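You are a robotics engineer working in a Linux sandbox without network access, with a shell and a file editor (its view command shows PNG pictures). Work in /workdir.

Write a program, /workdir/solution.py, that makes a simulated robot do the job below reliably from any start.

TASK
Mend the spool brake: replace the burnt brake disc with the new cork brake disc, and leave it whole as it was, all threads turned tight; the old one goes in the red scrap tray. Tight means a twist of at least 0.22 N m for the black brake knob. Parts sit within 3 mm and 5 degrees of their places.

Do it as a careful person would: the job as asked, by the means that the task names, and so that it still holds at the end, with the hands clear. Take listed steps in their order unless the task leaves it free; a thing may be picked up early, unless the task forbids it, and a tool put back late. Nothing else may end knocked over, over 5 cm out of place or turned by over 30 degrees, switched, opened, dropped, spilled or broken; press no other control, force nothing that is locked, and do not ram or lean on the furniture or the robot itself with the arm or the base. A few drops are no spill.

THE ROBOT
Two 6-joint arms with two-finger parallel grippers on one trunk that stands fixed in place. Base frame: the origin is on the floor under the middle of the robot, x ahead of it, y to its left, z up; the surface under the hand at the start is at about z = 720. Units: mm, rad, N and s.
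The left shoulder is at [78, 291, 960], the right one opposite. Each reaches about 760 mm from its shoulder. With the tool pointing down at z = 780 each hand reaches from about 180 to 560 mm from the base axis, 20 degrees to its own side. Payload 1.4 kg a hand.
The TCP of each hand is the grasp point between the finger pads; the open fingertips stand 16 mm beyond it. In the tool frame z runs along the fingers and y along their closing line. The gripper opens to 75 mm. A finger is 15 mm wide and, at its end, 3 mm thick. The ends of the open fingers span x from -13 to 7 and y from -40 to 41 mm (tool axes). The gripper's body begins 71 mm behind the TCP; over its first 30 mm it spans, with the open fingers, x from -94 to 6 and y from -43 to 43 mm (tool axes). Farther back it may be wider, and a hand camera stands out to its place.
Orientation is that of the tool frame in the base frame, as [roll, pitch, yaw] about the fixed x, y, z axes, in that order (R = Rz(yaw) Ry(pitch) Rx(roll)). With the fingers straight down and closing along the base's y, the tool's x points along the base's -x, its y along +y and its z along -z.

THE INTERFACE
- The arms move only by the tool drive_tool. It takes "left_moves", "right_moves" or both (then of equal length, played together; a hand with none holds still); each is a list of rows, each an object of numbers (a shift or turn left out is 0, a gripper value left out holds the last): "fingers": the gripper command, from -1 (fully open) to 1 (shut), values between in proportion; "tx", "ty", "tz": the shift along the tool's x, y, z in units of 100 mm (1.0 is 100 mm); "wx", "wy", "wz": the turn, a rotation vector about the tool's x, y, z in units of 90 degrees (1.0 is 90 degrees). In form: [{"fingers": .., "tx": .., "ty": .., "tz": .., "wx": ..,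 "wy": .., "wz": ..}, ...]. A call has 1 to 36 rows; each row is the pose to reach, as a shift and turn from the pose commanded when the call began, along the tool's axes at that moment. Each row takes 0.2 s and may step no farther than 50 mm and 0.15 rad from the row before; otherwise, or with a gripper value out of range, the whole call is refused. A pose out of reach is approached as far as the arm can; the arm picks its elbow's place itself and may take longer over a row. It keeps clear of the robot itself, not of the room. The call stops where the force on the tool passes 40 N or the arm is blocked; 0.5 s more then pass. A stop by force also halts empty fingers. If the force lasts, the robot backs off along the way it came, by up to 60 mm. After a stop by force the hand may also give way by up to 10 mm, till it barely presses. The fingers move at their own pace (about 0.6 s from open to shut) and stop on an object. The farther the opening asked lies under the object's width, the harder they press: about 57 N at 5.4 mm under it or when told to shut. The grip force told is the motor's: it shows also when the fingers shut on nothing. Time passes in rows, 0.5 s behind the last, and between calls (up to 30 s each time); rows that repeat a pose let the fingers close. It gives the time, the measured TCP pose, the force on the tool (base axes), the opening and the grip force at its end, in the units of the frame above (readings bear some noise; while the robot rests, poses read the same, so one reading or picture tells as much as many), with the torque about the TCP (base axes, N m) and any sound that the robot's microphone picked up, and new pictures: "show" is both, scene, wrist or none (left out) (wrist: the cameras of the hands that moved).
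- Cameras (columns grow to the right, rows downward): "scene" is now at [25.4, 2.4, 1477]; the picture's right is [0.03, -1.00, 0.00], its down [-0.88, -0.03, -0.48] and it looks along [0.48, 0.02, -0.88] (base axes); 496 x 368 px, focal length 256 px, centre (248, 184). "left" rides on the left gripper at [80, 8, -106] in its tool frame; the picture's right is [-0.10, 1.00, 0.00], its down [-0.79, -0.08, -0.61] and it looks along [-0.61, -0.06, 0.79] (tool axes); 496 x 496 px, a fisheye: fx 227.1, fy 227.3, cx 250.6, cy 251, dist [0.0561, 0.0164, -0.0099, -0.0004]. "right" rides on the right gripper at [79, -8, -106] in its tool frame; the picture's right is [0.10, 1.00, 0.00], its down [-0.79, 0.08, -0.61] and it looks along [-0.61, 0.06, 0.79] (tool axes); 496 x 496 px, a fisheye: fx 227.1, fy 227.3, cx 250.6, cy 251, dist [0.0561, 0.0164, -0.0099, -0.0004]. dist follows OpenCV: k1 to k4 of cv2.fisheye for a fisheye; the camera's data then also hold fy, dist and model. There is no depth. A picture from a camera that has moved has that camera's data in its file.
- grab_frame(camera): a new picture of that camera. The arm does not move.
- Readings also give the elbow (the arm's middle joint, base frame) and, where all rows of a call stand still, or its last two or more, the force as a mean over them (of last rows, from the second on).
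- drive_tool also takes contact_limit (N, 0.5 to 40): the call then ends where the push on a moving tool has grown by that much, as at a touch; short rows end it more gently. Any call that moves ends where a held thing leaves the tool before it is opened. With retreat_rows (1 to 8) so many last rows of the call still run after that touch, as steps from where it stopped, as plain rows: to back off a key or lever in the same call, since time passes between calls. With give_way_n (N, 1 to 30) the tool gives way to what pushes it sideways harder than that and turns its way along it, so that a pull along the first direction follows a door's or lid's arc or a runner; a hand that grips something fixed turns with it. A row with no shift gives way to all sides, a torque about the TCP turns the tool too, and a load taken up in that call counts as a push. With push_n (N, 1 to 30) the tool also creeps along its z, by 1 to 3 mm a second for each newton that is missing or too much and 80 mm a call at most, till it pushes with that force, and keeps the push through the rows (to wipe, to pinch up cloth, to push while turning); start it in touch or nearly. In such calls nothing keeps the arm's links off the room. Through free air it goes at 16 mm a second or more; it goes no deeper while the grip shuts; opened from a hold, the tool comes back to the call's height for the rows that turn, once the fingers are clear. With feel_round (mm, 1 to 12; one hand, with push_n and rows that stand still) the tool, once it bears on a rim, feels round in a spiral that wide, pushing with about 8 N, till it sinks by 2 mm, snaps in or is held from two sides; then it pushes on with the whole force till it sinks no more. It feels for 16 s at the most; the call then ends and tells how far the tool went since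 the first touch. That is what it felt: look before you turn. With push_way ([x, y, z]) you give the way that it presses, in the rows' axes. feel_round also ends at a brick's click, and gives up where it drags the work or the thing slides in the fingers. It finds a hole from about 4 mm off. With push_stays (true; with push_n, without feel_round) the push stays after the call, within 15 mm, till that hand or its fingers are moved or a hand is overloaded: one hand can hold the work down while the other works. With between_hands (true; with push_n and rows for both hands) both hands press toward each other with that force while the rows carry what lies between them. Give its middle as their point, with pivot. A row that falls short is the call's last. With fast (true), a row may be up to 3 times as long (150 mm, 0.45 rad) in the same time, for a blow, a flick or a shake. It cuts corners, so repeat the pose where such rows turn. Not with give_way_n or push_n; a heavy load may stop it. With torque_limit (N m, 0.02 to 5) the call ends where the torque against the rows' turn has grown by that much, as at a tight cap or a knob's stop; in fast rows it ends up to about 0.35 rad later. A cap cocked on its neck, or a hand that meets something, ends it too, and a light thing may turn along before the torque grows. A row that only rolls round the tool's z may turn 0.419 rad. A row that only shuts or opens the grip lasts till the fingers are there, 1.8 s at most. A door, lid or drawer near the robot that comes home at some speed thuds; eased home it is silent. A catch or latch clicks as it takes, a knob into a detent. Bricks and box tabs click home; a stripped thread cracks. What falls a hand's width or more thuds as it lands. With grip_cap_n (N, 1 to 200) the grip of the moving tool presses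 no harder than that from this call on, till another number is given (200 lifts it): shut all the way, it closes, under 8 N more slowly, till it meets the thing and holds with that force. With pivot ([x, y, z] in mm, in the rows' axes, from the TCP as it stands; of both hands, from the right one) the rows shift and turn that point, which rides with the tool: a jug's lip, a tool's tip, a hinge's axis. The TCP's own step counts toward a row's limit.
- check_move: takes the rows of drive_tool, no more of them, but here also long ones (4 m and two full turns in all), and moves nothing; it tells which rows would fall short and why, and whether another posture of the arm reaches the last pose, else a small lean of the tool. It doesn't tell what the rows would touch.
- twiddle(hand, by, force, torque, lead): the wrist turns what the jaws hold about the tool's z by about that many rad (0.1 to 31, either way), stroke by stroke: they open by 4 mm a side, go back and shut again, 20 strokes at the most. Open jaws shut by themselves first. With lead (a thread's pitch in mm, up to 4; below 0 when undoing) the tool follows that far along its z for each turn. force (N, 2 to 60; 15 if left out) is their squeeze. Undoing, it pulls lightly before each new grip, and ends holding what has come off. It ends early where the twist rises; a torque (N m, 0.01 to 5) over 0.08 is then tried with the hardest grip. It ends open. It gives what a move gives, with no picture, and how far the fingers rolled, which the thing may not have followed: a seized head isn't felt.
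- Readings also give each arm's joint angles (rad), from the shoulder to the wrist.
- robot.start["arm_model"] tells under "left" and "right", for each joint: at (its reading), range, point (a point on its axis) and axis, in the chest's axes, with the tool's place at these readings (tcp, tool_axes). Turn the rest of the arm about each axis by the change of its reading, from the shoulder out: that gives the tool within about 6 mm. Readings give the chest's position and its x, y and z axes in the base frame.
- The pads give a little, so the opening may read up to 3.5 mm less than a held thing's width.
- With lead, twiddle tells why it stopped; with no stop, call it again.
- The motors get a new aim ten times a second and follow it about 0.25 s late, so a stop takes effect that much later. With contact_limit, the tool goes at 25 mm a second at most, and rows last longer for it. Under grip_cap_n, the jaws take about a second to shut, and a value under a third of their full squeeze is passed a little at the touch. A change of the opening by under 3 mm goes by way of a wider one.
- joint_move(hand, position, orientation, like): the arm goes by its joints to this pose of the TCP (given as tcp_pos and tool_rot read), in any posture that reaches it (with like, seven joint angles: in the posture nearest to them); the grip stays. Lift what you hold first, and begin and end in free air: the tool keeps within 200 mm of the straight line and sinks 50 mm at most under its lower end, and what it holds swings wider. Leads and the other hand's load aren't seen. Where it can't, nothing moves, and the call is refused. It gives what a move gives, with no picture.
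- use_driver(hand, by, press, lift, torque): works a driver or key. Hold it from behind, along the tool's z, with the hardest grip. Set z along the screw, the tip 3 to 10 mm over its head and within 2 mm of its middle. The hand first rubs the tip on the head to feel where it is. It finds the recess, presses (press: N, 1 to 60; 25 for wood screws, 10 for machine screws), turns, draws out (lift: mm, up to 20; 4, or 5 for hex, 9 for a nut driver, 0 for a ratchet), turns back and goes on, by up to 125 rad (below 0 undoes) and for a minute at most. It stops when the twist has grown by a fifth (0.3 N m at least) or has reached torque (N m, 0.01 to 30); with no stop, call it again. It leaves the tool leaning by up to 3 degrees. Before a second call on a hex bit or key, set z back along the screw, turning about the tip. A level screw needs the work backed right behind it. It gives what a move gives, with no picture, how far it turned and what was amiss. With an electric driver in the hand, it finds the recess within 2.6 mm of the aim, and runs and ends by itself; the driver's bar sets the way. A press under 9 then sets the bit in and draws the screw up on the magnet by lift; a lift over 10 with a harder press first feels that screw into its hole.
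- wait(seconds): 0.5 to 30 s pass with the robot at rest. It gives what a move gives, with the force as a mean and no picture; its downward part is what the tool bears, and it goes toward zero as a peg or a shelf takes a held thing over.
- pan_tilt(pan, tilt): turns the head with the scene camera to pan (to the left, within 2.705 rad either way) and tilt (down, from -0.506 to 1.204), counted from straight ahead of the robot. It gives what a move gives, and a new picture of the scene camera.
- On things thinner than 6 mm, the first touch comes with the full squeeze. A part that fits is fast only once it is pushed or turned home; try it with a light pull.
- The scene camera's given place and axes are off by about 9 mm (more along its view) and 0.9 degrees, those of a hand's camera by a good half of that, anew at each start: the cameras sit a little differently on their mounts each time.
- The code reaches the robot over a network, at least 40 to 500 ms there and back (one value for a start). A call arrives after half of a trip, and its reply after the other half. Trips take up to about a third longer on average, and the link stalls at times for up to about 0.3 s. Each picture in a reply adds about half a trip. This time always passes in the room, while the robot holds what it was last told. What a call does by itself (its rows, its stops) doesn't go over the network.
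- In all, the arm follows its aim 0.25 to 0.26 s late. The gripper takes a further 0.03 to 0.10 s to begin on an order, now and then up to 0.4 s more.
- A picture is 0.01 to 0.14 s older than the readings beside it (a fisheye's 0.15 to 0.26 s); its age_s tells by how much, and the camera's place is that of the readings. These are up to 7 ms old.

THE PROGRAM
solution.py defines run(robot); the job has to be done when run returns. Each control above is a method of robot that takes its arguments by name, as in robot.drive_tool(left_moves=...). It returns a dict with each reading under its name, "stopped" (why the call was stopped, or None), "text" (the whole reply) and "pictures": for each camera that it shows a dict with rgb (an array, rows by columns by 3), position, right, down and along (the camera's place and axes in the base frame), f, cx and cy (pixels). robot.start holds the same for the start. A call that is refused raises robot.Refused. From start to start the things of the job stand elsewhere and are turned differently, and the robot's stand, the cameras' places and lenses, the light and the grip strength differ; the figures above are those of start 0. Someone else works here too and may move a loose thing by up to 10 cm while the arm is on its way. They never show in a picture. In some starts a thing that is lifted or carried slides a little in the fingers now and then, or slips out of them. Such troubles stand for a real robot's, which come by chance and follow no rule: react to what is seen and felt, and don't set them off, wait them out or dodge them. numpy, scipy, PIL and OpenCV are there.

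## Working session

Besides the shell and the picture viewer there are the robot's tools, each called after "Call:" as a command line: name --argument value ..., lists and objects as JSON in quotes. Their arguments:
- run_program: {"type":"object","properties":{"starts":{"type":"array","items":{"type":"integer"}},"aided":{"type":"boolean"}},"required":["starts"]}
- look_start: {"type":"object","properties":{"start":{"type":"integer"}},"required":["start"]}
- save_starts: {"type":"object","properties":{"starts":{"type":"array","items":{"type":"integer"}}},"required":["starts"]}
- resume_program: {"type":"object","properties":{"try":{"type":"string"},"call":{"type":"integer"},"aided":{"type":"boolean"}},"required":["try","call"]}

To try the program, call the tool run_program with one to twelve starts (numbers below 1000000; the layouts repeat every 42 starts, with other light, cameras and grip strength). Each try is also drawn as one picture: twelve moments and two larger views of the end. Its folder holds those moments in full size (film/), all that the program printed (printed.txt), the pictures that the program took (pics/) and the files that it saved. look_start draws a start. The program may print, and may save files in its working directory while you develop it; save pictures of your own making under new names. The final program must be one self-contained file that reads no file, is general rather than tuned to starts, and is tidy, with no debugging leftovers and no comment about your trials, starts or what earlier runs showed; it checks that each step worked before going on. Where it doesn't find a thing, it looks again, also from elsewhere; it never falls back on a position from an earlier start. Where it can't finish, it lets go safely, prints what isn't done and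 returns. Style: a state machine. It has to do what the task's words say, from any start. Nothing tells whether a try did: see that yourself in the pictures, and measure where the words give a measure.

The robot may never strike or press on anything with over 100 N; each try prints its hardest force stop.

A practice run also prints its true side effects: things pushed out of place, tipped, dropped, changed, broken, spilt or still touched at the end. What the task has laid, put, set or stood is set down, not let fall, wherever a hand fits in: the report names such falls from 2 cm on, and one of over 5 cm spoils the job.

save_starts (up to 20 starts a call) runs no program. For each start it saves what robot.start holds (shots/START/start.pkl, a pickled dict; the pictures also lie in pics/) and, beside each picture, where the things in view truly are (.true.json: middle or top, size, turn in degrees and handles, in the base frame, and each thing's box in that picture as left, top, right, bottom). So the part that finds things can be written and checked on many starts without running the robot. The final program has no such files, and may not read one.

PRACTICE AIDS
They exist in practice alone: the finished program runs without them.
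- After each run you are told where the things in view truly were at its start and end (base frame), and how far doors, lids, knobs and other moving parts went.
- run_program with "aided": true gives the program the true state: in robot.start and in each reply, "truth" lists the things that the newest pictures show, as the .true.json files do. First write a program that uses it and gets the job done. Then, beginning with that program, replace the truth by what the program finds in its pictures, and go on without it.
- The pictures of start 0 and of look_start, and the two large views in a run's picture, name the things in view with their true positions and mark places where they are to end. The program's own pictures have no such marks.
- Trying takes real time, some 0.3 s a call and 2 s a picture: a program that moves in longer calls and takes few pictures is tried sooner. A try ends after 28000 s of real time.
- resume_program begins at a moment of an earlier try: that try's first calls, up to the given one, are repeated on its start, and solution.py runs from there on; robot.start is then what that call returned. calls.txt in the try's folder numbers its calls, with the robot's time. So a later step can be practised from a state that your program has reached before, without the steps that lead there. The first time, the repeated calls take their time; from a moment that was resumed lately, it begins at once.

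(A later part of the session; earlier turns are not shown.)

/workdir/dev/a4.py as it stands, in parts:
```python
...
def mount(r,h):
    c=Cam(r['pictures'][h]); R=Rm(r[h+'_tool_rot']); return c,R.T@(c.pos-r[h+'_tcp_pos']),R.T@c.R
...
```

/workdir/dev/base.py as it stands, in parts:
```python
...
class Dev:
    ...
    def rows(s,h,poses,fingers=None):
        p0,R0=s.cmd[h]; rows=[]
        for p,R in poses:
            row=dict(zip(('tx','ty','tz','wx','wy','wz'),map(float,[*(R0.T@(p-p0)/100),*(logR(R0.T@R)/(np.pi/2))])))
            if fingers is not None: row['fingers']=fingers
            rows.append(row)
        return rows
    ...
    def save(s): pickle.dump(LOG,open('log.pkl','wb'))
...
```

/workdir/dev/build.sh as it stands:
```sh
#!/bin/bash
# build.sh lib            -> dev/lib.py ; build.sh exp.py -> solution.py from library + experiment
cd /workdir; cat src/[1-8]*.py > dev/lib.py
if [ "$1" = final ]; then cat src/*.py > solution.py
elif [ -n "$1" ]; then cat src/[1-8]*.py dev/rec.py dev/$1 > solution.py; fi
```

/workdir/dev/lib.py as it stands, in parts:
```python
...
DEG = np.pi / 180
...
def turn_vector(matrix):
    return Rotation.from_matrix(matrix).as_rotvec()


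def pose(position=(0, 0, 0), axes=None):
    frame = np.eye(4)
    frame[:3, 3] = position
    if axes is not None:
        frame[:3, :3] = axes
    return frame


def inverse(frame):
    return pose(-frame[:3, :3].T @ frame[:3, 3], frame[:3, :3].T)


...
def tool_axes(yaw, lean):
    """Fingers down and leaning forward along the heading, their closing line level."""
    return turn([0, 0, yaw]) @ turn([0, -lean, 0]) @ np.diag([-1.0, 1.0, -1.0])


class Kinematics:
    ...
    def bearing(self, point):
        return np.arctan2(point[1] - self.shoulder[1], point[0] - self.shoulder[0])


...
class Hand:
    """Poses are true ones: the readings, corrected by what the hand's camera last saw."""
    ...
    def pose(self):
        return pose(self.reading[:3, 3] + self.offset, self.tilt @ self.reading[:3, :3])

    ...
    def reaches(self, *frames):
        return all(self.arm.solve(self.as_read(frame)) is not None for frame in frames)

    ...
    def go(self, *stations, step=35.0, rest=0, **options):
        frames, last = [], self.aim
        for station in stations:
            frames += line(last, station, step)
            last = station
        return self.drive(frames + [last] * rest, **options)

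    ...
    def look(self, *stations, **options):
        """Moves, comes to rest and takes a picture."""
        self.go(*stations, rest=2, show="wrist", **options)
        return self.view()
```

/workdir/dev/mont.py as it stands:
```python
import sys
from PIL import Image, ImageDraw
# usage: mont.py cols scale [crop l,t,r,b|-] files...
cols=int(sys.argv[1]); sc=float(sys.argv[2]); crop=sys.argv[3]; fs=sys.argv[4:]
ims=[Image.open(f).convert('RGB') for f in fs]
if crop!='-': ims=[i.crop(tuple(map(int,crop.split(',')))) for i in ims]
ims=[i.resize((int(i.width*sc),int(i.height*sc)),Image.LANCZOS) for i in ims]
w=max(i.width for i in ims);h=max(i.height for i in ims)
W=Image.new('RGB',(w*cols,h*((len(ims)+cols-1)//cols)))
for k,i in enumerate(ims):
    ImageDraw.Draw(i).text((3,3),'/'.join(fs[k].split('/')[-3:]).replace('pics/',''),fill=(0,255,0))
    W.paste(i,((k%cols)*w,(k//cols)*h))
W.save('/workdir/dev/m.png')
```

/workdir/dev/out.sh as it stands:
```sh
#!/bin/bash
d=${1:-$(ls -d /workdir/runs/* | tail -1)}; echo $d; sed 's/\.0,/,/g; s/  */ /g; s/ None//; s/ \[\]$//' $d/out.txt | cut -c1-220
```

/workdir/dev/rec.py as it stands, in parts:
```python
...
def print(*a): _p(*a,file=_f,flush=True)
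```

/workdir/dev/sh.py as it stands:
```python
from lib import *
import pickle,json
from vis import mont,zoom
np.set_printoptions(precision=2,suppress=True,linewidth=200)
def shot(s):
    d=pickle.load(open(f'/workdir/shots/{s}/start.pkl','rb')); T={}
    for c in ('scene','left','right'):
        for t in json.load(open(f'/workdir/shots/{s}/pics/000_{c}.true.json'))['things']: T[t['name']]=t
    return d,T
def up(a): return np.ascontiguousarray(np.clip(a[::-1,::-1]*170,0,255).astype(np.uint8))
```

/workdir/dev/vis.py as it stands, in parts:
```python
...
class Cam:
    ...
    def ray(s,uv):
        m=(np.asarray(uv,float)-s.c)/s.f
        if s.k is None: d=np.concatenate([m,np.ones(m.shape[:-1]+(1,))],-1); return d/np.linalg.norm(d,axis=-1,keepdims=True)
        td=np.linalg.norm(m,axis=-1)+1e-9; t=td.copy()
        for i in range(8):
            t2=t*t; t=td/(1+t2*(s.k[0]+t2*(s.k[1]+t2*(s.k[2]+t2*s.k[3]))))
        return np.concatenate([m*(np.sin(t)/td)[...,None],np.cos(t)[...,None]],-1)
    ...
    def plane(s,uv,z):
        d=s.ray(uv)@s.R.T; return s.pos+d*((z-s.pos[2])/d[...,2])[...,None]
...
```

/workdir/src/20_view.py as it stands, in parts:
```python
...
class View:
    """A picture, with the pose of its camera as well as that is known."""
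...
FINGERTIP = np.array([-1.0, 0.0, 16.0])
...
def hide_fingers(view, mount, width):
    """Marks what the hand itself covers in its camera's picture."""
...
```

Call:
look_start --start 9

```text
clock: 0.0
left_tcp_pos: [273.2, 12.9, 958.4]
left_tool_rot: [-3.138, 0.005, 3.138]
left_ft_force: [-0.8, 0.6, 0.1]
left_moment: [-0.02, -0.01, 0.02]
left_width: 75.0
left_grip_force: 0.1
left_joint angles: [0.841, 0.436, 0.0, 1.375, 1.323, 1.573, 0.838]
left_elbow: [149.8, 201.1, 1197.7]
right_tcp_pos: [330.3, -306.7, 957.4]
right_tool_rot: [3.138, 0.009, -3.135]
right_ft_force: [-0.2, 0.9, 1.0]
right_moment: [0.01, 0.02, 0.04]
right_width: 75.0
right_grip_force: 0.0
right_joint angles: [-0.023, 0.157, 0.0, 1.744, 1.232, 1.567, -0.028]
right_elbow: [118.3, -302.1, 1223.8]
chest position: [0.0, -0.3, 959.9]
chest axes: [[1.0, -0.0004, 0.0], [0.0004, 1.0, 0.0], [0.0, 0.0, 1.0]]
head pan, tilt: [-0.155, 1.237]
pictures: runs/009_start9/pics/000_scene.png, runs/009_start9/pics/000_right.png, runs/009_start9/pics/000_left.png
```

```bash
cd /workdir; python3 -c "
from PIL import Image
a=Image.open('runs/008_start0/film.png'); print(a.size); w,h=a.size
a=a.crop((0,int(h*0.55),w,h)); a=a.resize((1200,int(a.height*1200/w)))
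W=Image.new('RGB',(1200,a.height+300)); W.paste(a,(0,0))
W.paste(Image.open('shots/9/pics/000_right.png').crop((0,0,496,300)),(0,a.height)); W.paste(Image.open('shots/9/pics/000_left.png').crop((0,0,496,300)),(500,a.height)); W.save('dev/m.png')"
```

```text
(1280, 1000)
```

View /workdir/dev/m.png

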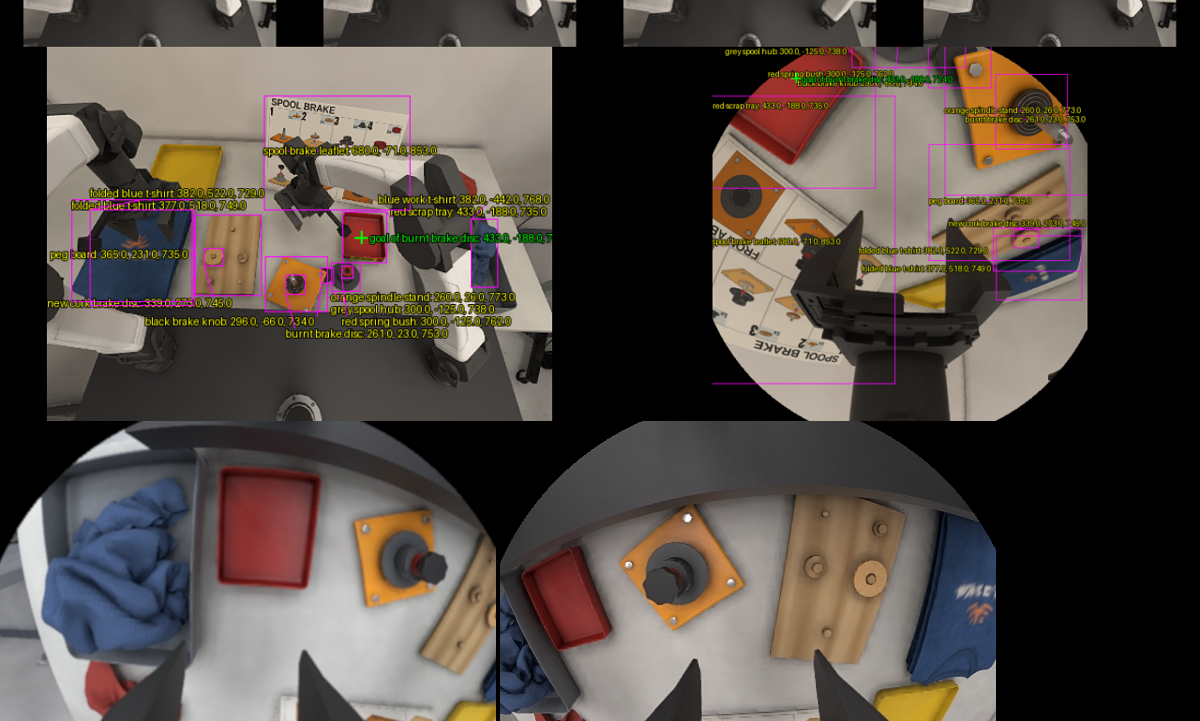

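```bash
cd /workdir; cat > dev/rec.py <<'E'

import pickle
np.set_printoptions(precision=1,suppress=True,linewidth=200)
LOG=[]; TRUTH={}
def _pack(r):
    r=dict(r); r['pictures']={k:dict(p,rgb=cv2.imencode('.png',np.asarray(p['rgb']))[1]) for k,p in (r.get('pictures') or {}).items()}; return r
class Rec:
    def __init__(s,robot):
        s._r=robot; s.start=robot.start; s.Refused=robot.Refused; s._t(robot.start); LOG.append(dict(call='start',kw={},r=_pack(robot.start)))
    def _t(s,r):
        for t in r.get('truth') or []: TRUTH[t['name']]=t
    def __getattr__(s,n):
        def f(**kw):
            r=getattr(s._r,n)(**kw); s._t(r); LOG.append(dict(call=n,kw=kw,r=_pack(r))); return r
        return f
_view=Hand.view
def _v(self,*a,**k):
    v=_view(self,*a,**k); LOG[-1].update(side=self.side,frame=v.frame.copy(),mount=self.mount.copy(),width=self.width); return v
Hand.view=_v
def tr(n):
    t=[v for k,v in TRUTH.items() if n in k and 'centre' in v]; return t[0] if t else None
def trs(n):
    t=tr(n); return ([int(x) for x in t['centre']],int(t['yaw']),t['tilt']) if t else None
def run(robot):
    try: main(Rec(robot))
    finally: pickle.dump(LOG,open('log.pkl','wb'))
_p=print; _f=open('out.txt','w')
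def print(*a): _p(*a,file=_f,flush=True)
E
cat >> dev/sh.py <<'E'
import glob
def load(run):
    d=glob.glob(f'/workdir/runs/{int(run):03d}_*')[0]; L=pickle.load(open(d+'/log.pkl','rb'))
    for e in L:
        for p in e['r']['pictures'].values():
            if p['rgb'].ndim<3: p['rgb']=cv2.imdecode(p['rgb'],1)
    return L
def hview(e):
    v=View(e['r']['pictures'][e['side']],e['frame']); hide_fingers(v,e['mount'],e['width']); return v
E
cat > dev/e4.py <<'E'
def main(robot):
    Hs={s:Hand(robot,s) for s in('left','right')}
    for s,g in(('left',1),('right',-1)):
        H=Hs[s]; p=np.array([250,g*500,1000.]); print(H.reaches(pose(p,tool_axes(H.arm.bearing(p),0.2)))); H.look(pose(p,tool_axes(H.arm.bearing(p),0.2)))
    r=robot.pan_tilt(pan=0,tilt=1.08); print(r['head pan, tilt'])
    H=Hs['left']
    def chk(T):
        step=inverse(H.command)@T; v=np.r_[step[:3,3]/100,turn_vector(step[:3,:3])/(90*DEG)]
        return robot.check_move(left_moves=[dict(zip(("tx","ty","tz","wx","wy","wz"),v.tolist()))])['text']
    if tr('spindle')['centre'][1]>100:
        H.go(pose([380,250,950],tool_axes(0,0.2)))
        for y,yaw,z in((100,0,790),(100,0,740),(100,0,700),(100,0,660),(100,0,830),(100,0,870),(100,-90,860),(100,-90,800),(100,-90,740),(400,0,790),(450,0,790),(500,0,790),(550,0,790),(400,90,800),(400,90,750)):
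            lo,hi=100,330; msg=''
            for i in range(6):
                m=(lo+hi)/2; t=chk(pose([m,y,z],tool_axes(yaw*DEG,0)))
                if 'short' in t: lo=m; msg=t
                else: hi=m
            print(y,yaw,z,'->',round(hi),msg[30:190])
E
dev/build.sh e4.py
```

```text
(no output)
```

Call:
run_program --starts '[12]' --aided true

```text
start 12: the program ran to its end; ended at 30 s after 94 calls; force stops 0; side effects: none; picture: runs/010_start12/film.png
truly, at the start (base frame, mm): orange spindle stand middle [419.0, 199.0, 761.0], turned -9.0 degrees; new cork brake disc middle [209.0, 398.0, 745.0], turned -42.0 degrees; grey spool hub middle [419.0, 199.0, 762.0], turned -9.0 degrees; red spring bush middle [419.0, 199.0, 786.0], turned -9.0 degrees; black brake knob middle [419.0, 199.0, 804.0], turned -9.0 degrees; brake scrap top [615.0, 88.0, 724.0], turned -33.0 degrees; peg board middle [257.0, 388.0, 735.0], turned -42.0 degrees; folded blue t-shirt middle [77.0, 597.0, 749.0], turned -44.0 degrees; red scrap tray middle [615.0, 88.0, 735.0], turned -33.0 degrees; folded blue t-shirt middle [78.0, 604.0, 729.0], turned -46.0 degrees
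truly, at the end (base frame, mm): orange spindle stand middle [419.0, 199.0, 761.0], turned -9.0 degrees; new cork brake disc middle [209.0, 398.0, 745.0], turned -42.0 degrees; grey spool hub middle [419.0, 199.0, 762.0], turned -9.0 degrees; red spring bush middle [419.0, 199.0, 786.0], turned -9.0 degrees; black brake knob middle [419.0, 199.0, 804.0], turned -9.0 degrees; brake scrap top [615.0, 88.0, 724.0], turned -33.0 degrees; peg board middle [257.0, 388.0, 735.0], turned -42.0 degrees; red scrap tray middle [615.0, 88.0, 735.0], turned -33.0 degrees; spool brake leaflet middle [672.0, 445.0, 853.0], turned -52.0 degrees
```

```bash
cd /workdir; dev/out.sh; d=$(ls -d runs/* | tail -1); python3 dev/mont.py 3 1 - $(ls $d/pics/*.png | grep -v 000_)
```

```text
/workdir/runs/010_start12
True
True
[0, 1.082]
100 0 790 -> 168 w 1 (row 1: the arm would meet the robot's body; short by 8.0 mm and 0.0 rad; no clear posture reaches the last pose from here)
100 0 740 -> 262 w 1 (row 1: the arm would meet the robot's body; short by 4.0 mm and 0.0 rad; no clear posture reaches the last pose from here; it does with the tool turned by 
100 0 700 -> 265 w 1 (row 1: the arm would meet the robot's body; short by 11.0 mm and 0.0 rad; no clear posture reaches the last pose from here; it does with the tool turned by
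100 0 660 -> 258 w 1 (row 1: the arm would meet the robot's body; short by 36.0 mm and 0.017 rad; another posture of the arm reaches the last pose)
100 0 830 -> 168 w 1 (row 1: the arm would meet the robot's body; short by 8.0 mm and 0.0 rad; no clear posture reaches the last pose from here)
100 0 870 -> 168 w 1 (row 1: the arm would meet the robot's body; short by 7.0 mm and 0.0 rad; no clear posture reaches the last pose from here; it does with the tool turned by 
100 -90 860 -> 208 w 1 (row 1: the arm would meet the robot's body; short by 4.0 mm and 0.017 rad; no clear posture reaches the last pose from here; it does with the tool turned b
100 -90 800 -> 226 w 1 (row 1: the arm would meet the robot's body; short by 9.0 mm and 0.052 rad; no clear posture reaches the last pose from here; it does with the tool turned b
100 -90 740 -> 229 w 1 (row 1: the arm would meet the robot's body; short by 3.0 mm and 0.017 rad; no clear posture reaches the last pose from here; it does with the tool turned b
400 0 790 -> 168 w 1 (row 1: the arm would meet the robot's body; short by 8.0 mm and 0.0 rad; no clear posture reaches the last pose from here)
450 0 790 -> 168 w 1 (row 1: the arm would meet the robot's body; short by 7.0 mm and 0.0 rad; no clear posture reaches the last pose from here)
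500 0 790 -> 168 w 1 (row 1: the arm would meet the robot's body; short by 13.0 mm and 0.0 rad; another posture of the arm reaches the last pose)
550 0 790 -> 111 w 1 (row 1: the arm would meet the robot's body; short by 101.0 mm and 0.052 rad; another posture of the arm reaches the last pose)
400 90 800 -> 226 w 1 (row 1: the arm would meet the robot's body; short by 8.0 mm and 0.052 rad; no clear posture reaches the last pose from here; it does with the tool turned b
400 90 750 -> 229 w 1 (row 1: the arm would meet the robot's body; short by 3.0 mm and 0.017 rad; no clear posture reaches the last pose from here; it does with the tool turned b
```

View /workdir/dev/m.png

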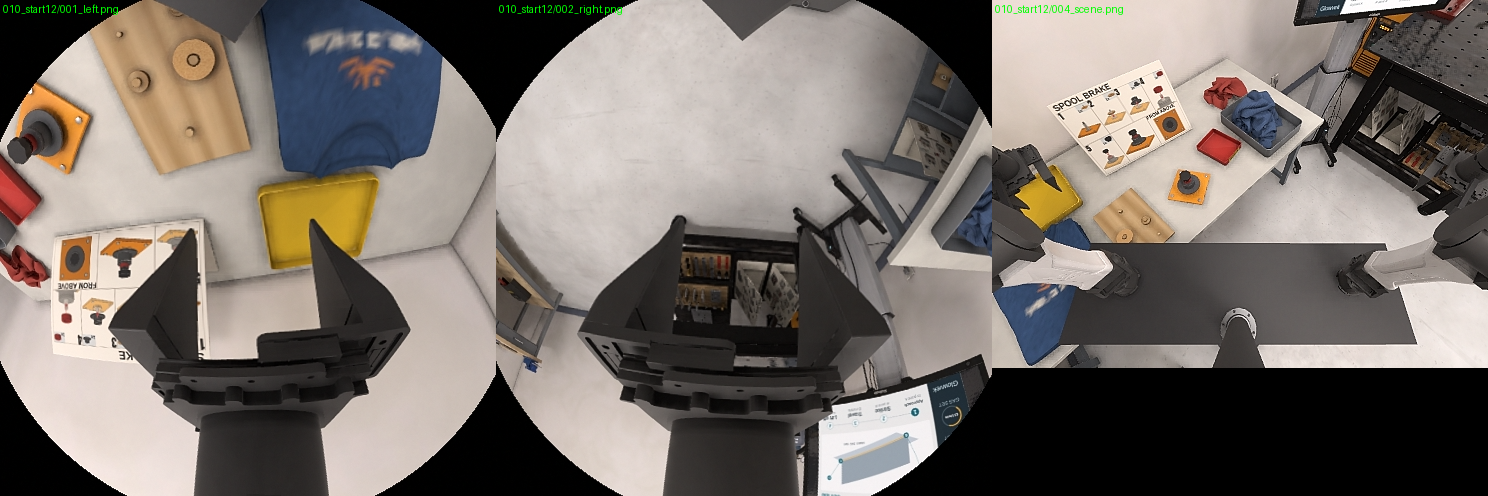

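```bash
cd /workdir; cat > dev/e5.py <<'E'
import re
def main(robot):
    H=Hand(robot,'left'); H.go(pose([380,300,950],tool_axes(0,0.2)),opening=64)
    out=[]
    for zl in (739,775):
      for lean in (-30,-20,-10,0,10,20,30,40):
        row=[]
        for yaw in range(-70,151,20):
            A=tool_axes(yaw*DEG,lean*DEG); xs=np.arange(290,150,-4.); rows=[]
            for T in [pose([300,390,900],A)]+[pose(np.array([x,390,zl])-A@FINGERTIP,A) for x in xs]:
                step=inverse(H.command)@T; v=np.r_[step[:3,3]/100,turn_vector(step[:3,:3])/(90*DEG)]
                rows.append(dict(zip(("tx","ty","tz","wx","wy","wz"),v.tolist())))
            t=robot.check_move(left_moves=rows)['text']; m=re.search(r'row ([\d, to]+)',t)
            if not m: x=150;why=''
            else:
                k=int(re.findall(r'\d+',m.group(1))[0]); x=xs[k-2]+4 if k>1 else 999; why='' if 'body' in t else 'j'
            out.append((zl,lean,yaw,x,why,t)); row.append('%4d%1s'%(x,why))
        print(zl,'%3d'%lean,''.join(row))
    pickle.dump(out,open('probe.pkl','wb'))
E
dev/build.sh e5.py; cd dev; cat > a13.py <<'E'
from sh import *
from vis import Cam
L=load(10)
c=[Cam(L[1]['r']['pictures']['left']),Cam(L[2]['r']['pictures']['right']),Cam(L[3]['r']['pictures']['scene'])]
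def tri(a,ua,b,ub):
    da=a.R@a.ray(ua); db=b.R@b.ray(ub); t=np.linalg.lstsq(np.c_[da,-db],b.pos-a.pos,rcond=None)[0]; return a.pos+t[0]*da,b.pos+t[1]*db
print(tri(c[0],(233,41),c[2],(100,243)),tri(c[1],(246,41),c[2],(393,243)),c[2].pos,c[2].plane((248,243),850))
E
python3 a13.py
```

```text
(array([176.54, 421.28, 854.01]), array([163.39, 425.2 , 853.74])) (array([ 165.02, -436.53,  826.77]), array([ 169.05, -434.89,  826.58])) [  24.3    0.  1476. ] [164.02  -0.06 850.  ]
```

Call:
run_program --starts '[12]'

```text
start 12: the program ran to its end; ended at 43 s after 193 calls; force stops 0; side effects: none; picture: runs/011_start12/film.png
truly, at the start (base frame, mm): orange spindle stand middle [419.0, 199.0, 761.0], turned -9.0 degrees; new cork brake disc middle [209.0, 398.0, 745.0], turned -42.0 degrees; grey spool hub middle [419.0, 199.0, 762.0], turned -9.0 degrees; red spring bush middle [419.0, 199.0, 786.0], turned -9.0 degrees; black brake knob middle [419.0, 199.0, 804.0], turned -9.0 degrees; brake scrap top [615.0, 88.0, 724.0], turned -33.0 degrees; peg board middle [257.0, 388.0, 735.0], turned -42.0 degrees; folded blue t-shirt middle [77.0, 597.0, 749.0], turned -44.0 degrees; red scrap tray middle [615.0, 88.0, 735.0], turned -33.0 degrees; folded blue t-shirt middle [78.0, 604.0, 729.0], turned -46.0 degrees
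truly, at the end (base frame, mm): orange spindle stand middle [419.0, 199.0, 761.0], turned -9.0 degrees; new cork brake disc middle [209.0, 398.0, 745.0], turned -42.0 degrees; grey spool hub middle [419.0, 199.0, 762.0], turned -9.0 degrees; red spring bush middle [419.0, 199.0, 786.0], turned -9.0 degrees; black brake knob middle [419.0, 199.0, 804.0], turned -9.0 degrees; brake scrap top [615.0, 88.0, 724.0], turned -33.0 degrees; peg board middle [257.0, 388.0, 735.0], turned -42.0 degrees; spool brake leaflet middle [672.0, 445.0, 853.0], turned -52.0 degrees; red scrap tray middle [615.0, 88.0, 735.0], turned -33.0 degrees
```

```bash
cd /workdir; cat $(ls -d runs/* | tail -1)/out.txt
```

```text
739 -30  206  186  170  150  150  162  178  206  222  238  254  294 
739 -20  210  194  178  162  158  174  194  210  222  238  266  278 
739 -10  214  202  186  170  166  186  202  214  222  238  270  282 
739   0  218  210  198  182  198  194  210  218  222  238  266  999j
739  10  222  218  210  286  286  278  254  222  222  238  254  999j
739  20  230  230  234  294  294  294  270  230  222  238  246  999j
739  30  230  234  238  294  294  294  282  238  222  230  999j 999j
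739  40  270j 242  238  294  294  294  282  238  222  226  999j 999j
775 -30  206  190  178  166  166  178  190  206  222  238  274  294 
775 -20  210  194  182  170  170  182  194  210  222  238  274  294 
775 -10  214  202  186  174  174  186  202  214  222  238  270  282 
775   0  218  210  198  182  178  194  210  218  222  238  266  999j
775  10  222  218  210  194  206  210  218  222  222  238  254  999j
775  20  230  230  222  286  286  274  242  230  222  230  234  999j
775  30  230  234  230  294  294  294  278  238  222  222  999j 999j
775  40  270j 242  242  294  294  294  286  242  222  214  999j 999j
```

```bash
cd /workdir; ls -la . src dev runs; wc -l src/*.py; cat dev/build.sh
```

```text
.:
total 56
drwxr-xr-x  8 agent agent  4096 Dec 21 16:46 .
drwxr-xr-x 22 root  root   4096 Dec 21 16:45 ..
drwxr-xr-x  2 agent agent  4096 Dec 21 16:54 dev
drwxr-xr-x  2 agent agent  4096 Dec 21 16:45 pics
drwxr-xr-x 10 agent agent  4096 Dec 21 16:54 runs
drwxr-xr-x 44 agent agent  4096 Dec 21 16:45 shots
-rw-r--r--  1 agent agent 22817 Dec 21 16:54 solution.py
drwxr-xr-x  2 agent agent  4096 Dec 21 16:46 src
drwxr-xr-x  3 agent agent  4096 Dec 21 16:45 start0

dev:
total 2024
drwxr-xr-x 2 agent agent    4096 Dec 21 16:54 .
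drwxr-xr-x 8 agent agent    4096 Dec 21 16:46 ..
-rw-r--r-- 1 agent agent     603 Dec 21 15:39 a1.py
-rw-r--r-- 1 agent agent    1000 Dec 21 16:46 a10.py
-rw-r--r-- 1 agent agent     926 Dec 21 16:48 a11.py
-rw-r--r-- 1 agent agent     778 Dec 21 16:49 a12.py
-rw-r--r-- 1 agent agent     424 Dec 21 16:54 a13.py
-rw-r--r-- 1 agent agent     346 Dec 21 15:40 a2.py
-rw-r--r-- 1 agent agent     502 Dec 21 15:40 a3.py
-rw-r--r-- 1 agent agent    1054 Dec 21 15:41 a4.py
-rw-r--r-- 1 agent agent    4442 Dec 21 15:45 a5.py
-rw-r--r-- 1 agent agent    3596 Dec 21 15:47 a6.py
-rw-r--r-- 1 agent agent     775 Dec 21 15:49 a7.py
-rw-r--r-- 1 agent agent     418 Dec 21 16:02 a8.py
-rw-r--r-- 1 agent agent     287 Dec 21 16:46 a9.py
-rw-r--r-- 1 agent agent    1520 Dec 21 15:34 base.py
-rwxr-xr-x 1 agent agent     285 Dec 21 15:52 build.sh
-rw-r--r-- 1 agent agent   20318 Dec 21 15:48 cal0.pkl
-rw-r--r-- 1 agent agent    1560 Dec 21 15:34 e1.py
-rw-r--r-- 1 agent agent    2216 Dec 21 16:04 e2.py
-rw-r--r-- 1 agent agent    3875 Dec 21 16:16 e3.py
-rw-r--r-- 1 agent agent    1128 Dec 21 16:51 e4.py
-rw-r--r-- 1 agent agent    1029 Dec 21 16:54 e5.py
-rw-r--r-- 1 agent agent     974 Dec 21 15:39 kin.py
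-rw-r--r-- 1 agent agent     853 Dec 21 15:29 lay.py
-rw-r--r-- 1 agent agent   20567 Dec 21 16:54 lib.py
-rw-r--r-- 1 agent agent  891475 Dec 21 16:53 m.png
-rw-r--r-- 1 agent agent 1007171 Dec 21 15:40 m2.png
-rw-r--r-- 1 agent agent     686 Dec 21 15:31 mont.py
-rwxr-xr-x 1 agent agent     141 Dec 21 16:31 out.sh
-rw-r--r-- 1 agent agent    1782 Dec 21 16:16 r0.py
-rw-r--r-- 1 agent agent    1221 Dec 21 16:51 rec.py
-rw-r--r-- 1 agent agent     831 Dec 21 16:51 sh.py
-rw-r--r-- 1 agent agent    3005 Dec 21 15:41 vis.py

runs:
total 40
drwxr-xr-x 10 agent agent 4096 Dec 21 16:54 .
drwxr-xr-x  8 agent agent 4096 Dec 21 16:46 ..
drwxr-xr-x  2 agent agent 4096 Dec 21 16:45 004_start0
drwxr-xr-x  2 agent agent 4096 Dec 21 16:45 005_start0
drwxr-xr-x  2 agent agent 4096 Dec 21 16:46 006_start0
drwxr-xr-x  2 agent agent 4096 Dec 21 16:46 007_start0
drwxr-xr-x  2 agent agent 4096 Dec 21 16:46 008_start0
drwxr-xr-x  3 agent agent 4096 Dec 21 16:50 009_start9
drwxr-xr-x  4 agent agent 4096 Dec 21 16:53 010_start12
drwxr-xr-x  4 agent agent 4096 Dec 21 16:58 011_start12

src:
total 32
drwxr-xr-x 2 agent agent 4096 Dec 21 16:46 .
drwxr-xr-x 8 agent agent 4096 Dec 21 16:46 ..
-rw-r--r-- 1 agent agent 4071 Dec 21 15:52 10_geometry.py
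-rw-r--r-- 1 agent agent 9017 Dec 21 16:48 20_view.py
-rw-r--r-- 1 agent agent 4055 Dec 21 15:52 30_stand.py
-rw-r--r-- 1 agent agent 3424 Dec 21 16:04 50_hand.py
  121 src/10_geometry.py
  194 src/20_view.py
   81 src/30_stand.py
   84 src/50_hand.py
  480 total
#!/bin/bash
# build.sh lib            -> dev/lib.py ; build.sh exp.py -> solution.py from library + experiment
cd /workdir; cat src/[1-8]*.py > dev/lib.py
if [ "$1" = final ]; then cat src/*.py > solution.py
elif [ -n "$1" ]; then cat src/[1-8]*.py dev/rec.py dev/$1 > solution.py; fi
```

```bash
cd /workdir; cat src/10_geometry.py src/20_view.py
```

```text
import cv2
import numpy as np
from scipy import ndimage
from scipy.optimize import least_squares
from scipy.spatial.transform import Rotation

UP = np.array([0.0, 0.0, 1.0])
DEG = np.pi / 180


# ---------------------------------------------------------------- geometry

def turn(vector):
    return cv2.Rodrigues(np.asarray(vector, float))[0]


def turn_vector(matrix):
    return Rotation.from_matrix(matrix).as_rotvec()


def pose(position=(0, 0, 0), axes=None):
    frame = np.eye(4)
    frame[:3, 3] = position
    if axes is not None:
        frame[:3, :3] = axes
    return frame


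def inverse(frame):
    return pose(-frame[:3, :3].T @ frame[:3, 3], frame[:3, :3].T)


def carry(frame, points):
    """Points given in a frame, expressed in that frame's parent."""
    return np.asarray(points, float) @ frame[:3, :3].T + frame[:3, 3]


def shifted(frame, shift):
    return pose(frame[:3, 3] + shift, frame[:3, :3])


def raised(frame, height):
    return shifted(frame, height * UP)


def swung(frame, point, vector):
    """The frame turned by a rotation vector about a point."""
    axes = turn(vector)
    return pose(point + axes @ (frame[:3, 3] - point), axes @ frame[:3, :3])


def gap(a, b):
    """Distance and angle between two poses."""
    return (np.linalg.norm(a[:3, 3] - b[:3, 3]),
            np.linalg.norm(turn_vector(a[:3, :3].T @ b[:3, :3])))


def line(a, b, step=35.0, angle=0.11):
    """Evenly spaced poses from a (left out) to b."""
    distance, twist = gap(a, b)
    count = int(max(distance / step, twist / angle)) + 1
    vector = turn_vector(b[:3, :3] @ a[:3, :3].T)
    return [pose(a[:3, 3] + (b[:3, 3] - a[:3, 3]) * share, turn(vector * share) @ a[:3, :3])
            for share in np.arange(1, count + 1) / count]


def unit(vectors):
    return vectors / (np.linalg.norm(vectors, axis=-1, keepdims=True) + 1e-12)


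def heading(angle):
    return np.array([np.cos(angle), np.sin(angle), 0.0])


def tool_axes(yaw, lean):
    """Fingers down and leaning forward along the heading, their closing line level."""
    return turn([0, 0, yaw]) @ turn([0, -lean, 0]) @ np.diag([-1.0, 1.0, -1.0])


class Kinematics:
    JOINTS = [0, 1, 3, 4, 5, 6]
    LEAST_ELBOW = 0.80

    def __init__(self, model, chest):
        self.home = np.array(model["at"])[self.JOINTS]
        self.limits = np.array(model["range"])[self.JOINTS]
        self.points = carry(chest, model["point"])[self.JOINTS]
        self.axes = unit(np.array(model["axis"])[self.JOINTS] @ chest[:3, :3].T)
        axes = Rotation.from_matrix(np.array(model["tool_axes"]).T).as_matrix()
        self.tool = chest @ pose(model["tcp"], axes)
        self.shoulder = self.points[0]

    def forward(self, angles):
        frame, axes, points = np.eye(4), [], []
        for point, axis, angle in zip(self.points, self.axes, angles - self.home):
            axes.append(frame[:3, :3] @ axis)
            points.append(carry(frame, point))
            frame = frame @ swung(np.eye(4), point, axis * angle)
        frame = frame @ self.tool
        axes = np.array(axes)
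        return frame, np.hstack([np.cross(axes, frame[:3, 3] - np.array(points)), axes]).T

    def solve(self, target):
        """Joint angles for a pose, or None where it is out of comfortable reach."""
        angles = self.home.copy()
        for _ in range(25):
            frame, jacobian = self.forward(angles)
            error = np.r_[target[:3, 3] - frame[:3, 3],
                          turn_vector(target[:3, :3] @ frame[:3, :3].T)]
            step = np.linalg.lstsq(jacobian, error, rcond=None)[0]
            largest = np.abs(step).max()
            angles += step * min(1.0, 0.4 / (largest + 1e-12))
            if largest < 1e-4:
                inside = np.all((angles > self.limits[:, 0] + 0.06)
                                & (angles < self.limits[:, 1] - 0.06))
                return angles if inside and angles[2] > self.LEAST_ELBOW else None
        return None

    def bearing(self, point):
        return np.arctan2(point[1] - self.shoulder[1], point[0] - self.shoulder[0])


# ---------------------------------------------------------------- pictures

class View:
    """A picture, with the pose of its camera as well as that is known."""

    def __init__(self, picture, frame=None):
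        self.rgb = np.asarray(picture["rgb"], np.float32)
        self.focal = np.array([picture["f"], picture.get("fy", picture["f"])])
        self.centre = np.array([picture["cx"], picture["cy"]])
        self.dist = picture.get("dist")
        axes = np.array([picture["right"], picture["down"], picture["along"]]).T
        told = pose(picture["position"], Rotation.from_matrix(axes).as_matrix())
        self.frame = told if frame is None else frame
        self.bright = self.rgb.max(axis=2)
        self.hidden = np.zeros(self.bright.shape, np.uint8)
        if self.dist is not None:
            rows, columns = np.indices(self.bright.shape)
            self.hidden[np.hypot(columns - self.centre[0], rows - self.centre[1]) > 262] = 1
        pale = self.rgb[(self.rgb.min(axis=2) > 0.72 * self.bright)
                        & (self.bright > np.percentile(self.bright, 55))]
        self.white = np.median(pale, axis=0) if len(pale) else np.full(3, 160.0)

    def _spread(self, angle):
        return 1 + sum(k * angle ** (2 * n + 2) for n, k in enumerate(self.dist))

    def project(self, points):
        """Pixels of points given in the camera's frame."""
        if self.dist is None:
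            return points[..., :2] / np.maximum(points[..., 2:], 1.0) * self.focal + self.centre
        radius = np.hypot(points[..., 0], points[..., 1]) + 1e-9
        angle = np.minimum(np.arctan2(radius, points[..., 2]), 1.5)
        scale = angle * self._spread(angle) / radius
        return points[..., :2] * scale[..., None] * self.focal + self.centre

    def pixels(self, points):
        """Pixels of points given in the base frame."""
        return self.project(carry(inverse(self.frame), points))

    def sample(self, image, pixels, order=1, outside=0.0):
        return ndimage.map_coordinates(image, [pixels[..., 1], pixels[..., 0]],
                                       order=order, cval=outside)

    def shows(self, pixels):
        return self.sample(self.hidden, pixels, order=0, outside=1) == 0

    def edges(self, image, pixels, normals, reach, floor):
        """Where the image rises most steeply along each normal, and whether it does at all."""
        steps = np.arange(-reach - 2, reach + 2.01, 0.5)
        across = normals[:, ::-1] * [-1, 1]
        spots = pixels[:, None] + steps[:, None] * normals[:, None]
        profile = sum(self.sample(image, spots + side * across[:, None]) for side in (-1, 0, 1)) / 3
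        slope = 2 * ndimage.gaussian_filter1d(profile, 1.5, axis=1, order=1, mode="nearest")
        peak = (slope >= np.roll(slope, 1, 1)) & (slope > np.roll(slope, -1, 1)) & (slope > floor)
        peak[:, :4] = peak[:, -4:] = False
        best = np.where(peak, slope * np.exp(-0.5 * (steps / reach) ** 2), -1).argmax(1)
        best = np.clip(best, 1, len(steps) - 2)
        index = np.arange(len(pixels))
        before, at, after = (slope[index, best + k] for k in (-1, 0, 1))
        fine = np.clip(0.5 * (before - after) / np.minimum(before - 2 * at + after, -1e-9), -1, 1)
        return pixels + (steps[best] + 0.5 * fine)[:, None] * normals, peak[index, best]

    def normals(self, points, along, outward):
        """Pixels of edge points (camera frame) and the edges' outward normals in the picture."""
        pixels = self.project(points)
        normals = unit(self.project(points + 0.1 * along) - pixels)[:, ::-1] * [-1, 1]
        side = ((self.project(points + 0.1 * outward) - pixels) * normals).sum(1)
        return pixels, normals * np.where(side < 0, -1, 1)[:, None]


class Plan:
    """A picture redrawn as a map of the level plane at a height, its colours balanced."""

    def __init__(self, view, middle, half, height, cell):
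        self.cell = cell
        steps = np.arange(-half, half + cell / 2, cell)
        x, y = np.meshgrid(middle[0] + steps, middle[1] + steps, indexing="ij")
        self.points = np.stack([x, y, np.full_like(x, height)], -1)
        pixels = view.pixels(self.points)
        self.seen = view.shows(pixels)
        self.rgb = np.stack([view.sample(view.rgb[..., k], pixels) for k in range(3)], -1) / view.white

    def mask(self, colour):
        return colour(self.rgb) & self.seen


def shares(rgb):
    """Red, and green and blue as shares of it."""
    red = rgb[..., 0] + 0.01
    return red, rgb[..., 1] / red, rgb[..., 2] / red


def is_orange(rgb):
    red, green, blue = shares(rgb)
    return (red > 0.35) & (green > 0.48) & (green < 0.78) & (blue < 0.44)


def is_red(rgb):
    red, green, blue = shares(rgb)
    return (red > 0.18) & (green < 0.48) & (blue < 0.52)


def is_wood(rgb):
    red, green, blue = shares(rgb)
    return (red > 0.3) & (green > 0.66) & (green < 0.92) & (blue > 0.42) & (blue < 0.78)


def nudge(change):
    return pose(change[:3], turn(change[3:]))


def robust_fit(misfit, start, spread, tolerance):
    """Parameters that make the misfit (pixels) small; spread is how far each may stray from 0."""
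    values = np.array(start, float)
    for _ in range(8):
        residual = misfit(values)
        jacobian = np.array([(misfit(values + 1e-3 * step) - residual) / 1e-3
                             for step in np.diag(spread)]).T
        weight = 1 / (1 + (residual / tolerance) ** 2) / (0.6 * tolerance) ** 2
        normal = jacobian.T @ (jacobian * weight[:, None]) + np.eye(len(values))
        step = np.linalg.solve(normal, jacobian.T @ (weight * residual) + values / spread)
        values -= step * spread
        if np.abs(step).max() < 1e-3:
            break
    return values


# ---------------------------------------------------------------- the fingers in a hand's camera

# Corners of a finger's outline in tool axes, y counted outward from its pad.
FINGER = np.array([[5.58, 2.74, 16.3], [5.52, 7.54, -10.34], [6.03, 24.33, -52.0],
                   [4.94, 0.29, 17.17], [-7.02, -0.26, 14.92], [-46.08, 1.91, -28.7]])
FINGER_EDGES = [(0, 1, 8, 1), (1, 2, 14, 1), (4, 5, 12, -1), (3, 4, 3, -1), (3, 0, 1, 0)]
FINGERTIP = np.array([-1.0, 0.0, 16.0])


def finger_corners(corners, width, side):
    return (corners + [0, width / 2, 0]) * [1, side, 1]


def finger_outline(width):
    points, along, outward = [], [], []
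    for side in (-1, 1):
        corners = finger_corners(FINGER, width, side)
        for first, last, count, way in FINGER_EDGES:
            for share in np.arange(1, count + 1) / (count + 1):
                points.append(corners[first] + share * (corners[last] - corners[first]))
                along.append(unit(corners[last] - corners[first]))
                outward.append([0, side * way, way == 0])
    return np.array(points), np.array(along), np.array(outward, float)


def fit_mount(views, mount, width):
    """The camera's true place on the hand, from the outline of the open fingers."""
    points, along, outward = finger_outline(width)
    spread = np.array([4.5, 4.5, 4.5, 0.006, 0.006, 0.006])
    change = np.zeros(6)
    for reach in (24, 12, 6, 3, 3):
        to_camera = inverse(mount @ nudge(change))
        axes = to_camera[:3, :3].T
        found = []
        for view in views:
            pixels, normals = view.normals(carry(to_camera, points), along @ axes, outward @ axes)
            spots, good = view.edges(view.bright, pixels, normals, reach, 6)
            good &= view.sample(view.bright, spots - 2 * normals) < 90
            found.append((spots, normals, good))

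        def misfit(values):
            pixels = views[0].project(carry(inverse(mount @ nudge(values)), points))
            return np.concatenate([((pixels - spots) * normals).sum(1)[good]
                                   for spots, normals, good in found])

        change = robust_fit(misfit, change, spread, max(0.5, reach / 5))
    share = np.sum(np.abs(misfit(change)) < 0.6) / (len(points) * len(views))
    return mount @ nudge(change), share


def hide_fingers(view, mount, width):
    """Marks what the hand itself covers in its camera's picture."""
    to_camera = inverse(mount)
    root = np.array([[8, 30, -72.0], [-70, 0, -58.0], [-30, 26, -72.0]])
    shapes = [np.array([[x, y, -66.0] for x in (-90, -20, 10) for y in (-65, 0, 65)]
                       + [[x, y, -130.0] for x in (-60, 0) for y in (-45, 45)])]
    for side in (-1, 1):
        corners = finger_corners(np.vstack([FINGER, root]), width, side)
        pad = finger_corners(np.array([[5.5, 0, -10.0], [5.5, 0, -60.0]]), width, side)
        shapes.append(np.vstack([corners[[0, 1, 3, 4, 5]], pad[:1]]))
        shapes.append(np.vstack([corners[[1, 2, 5, 6, 7, 8]], pad]))
    mask = np.zeros_like(view.hidden)
    for shape in shapes:
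        hull = cv2.convexHull(np.int32(np.round(view.project(carry(to_camera, shape)))))
        cv2.fillConvexPoly(mask, hull, 1)
    view.hidden |= cv2.dilate(mask, np.ones((5, 5), np.uint8))
```

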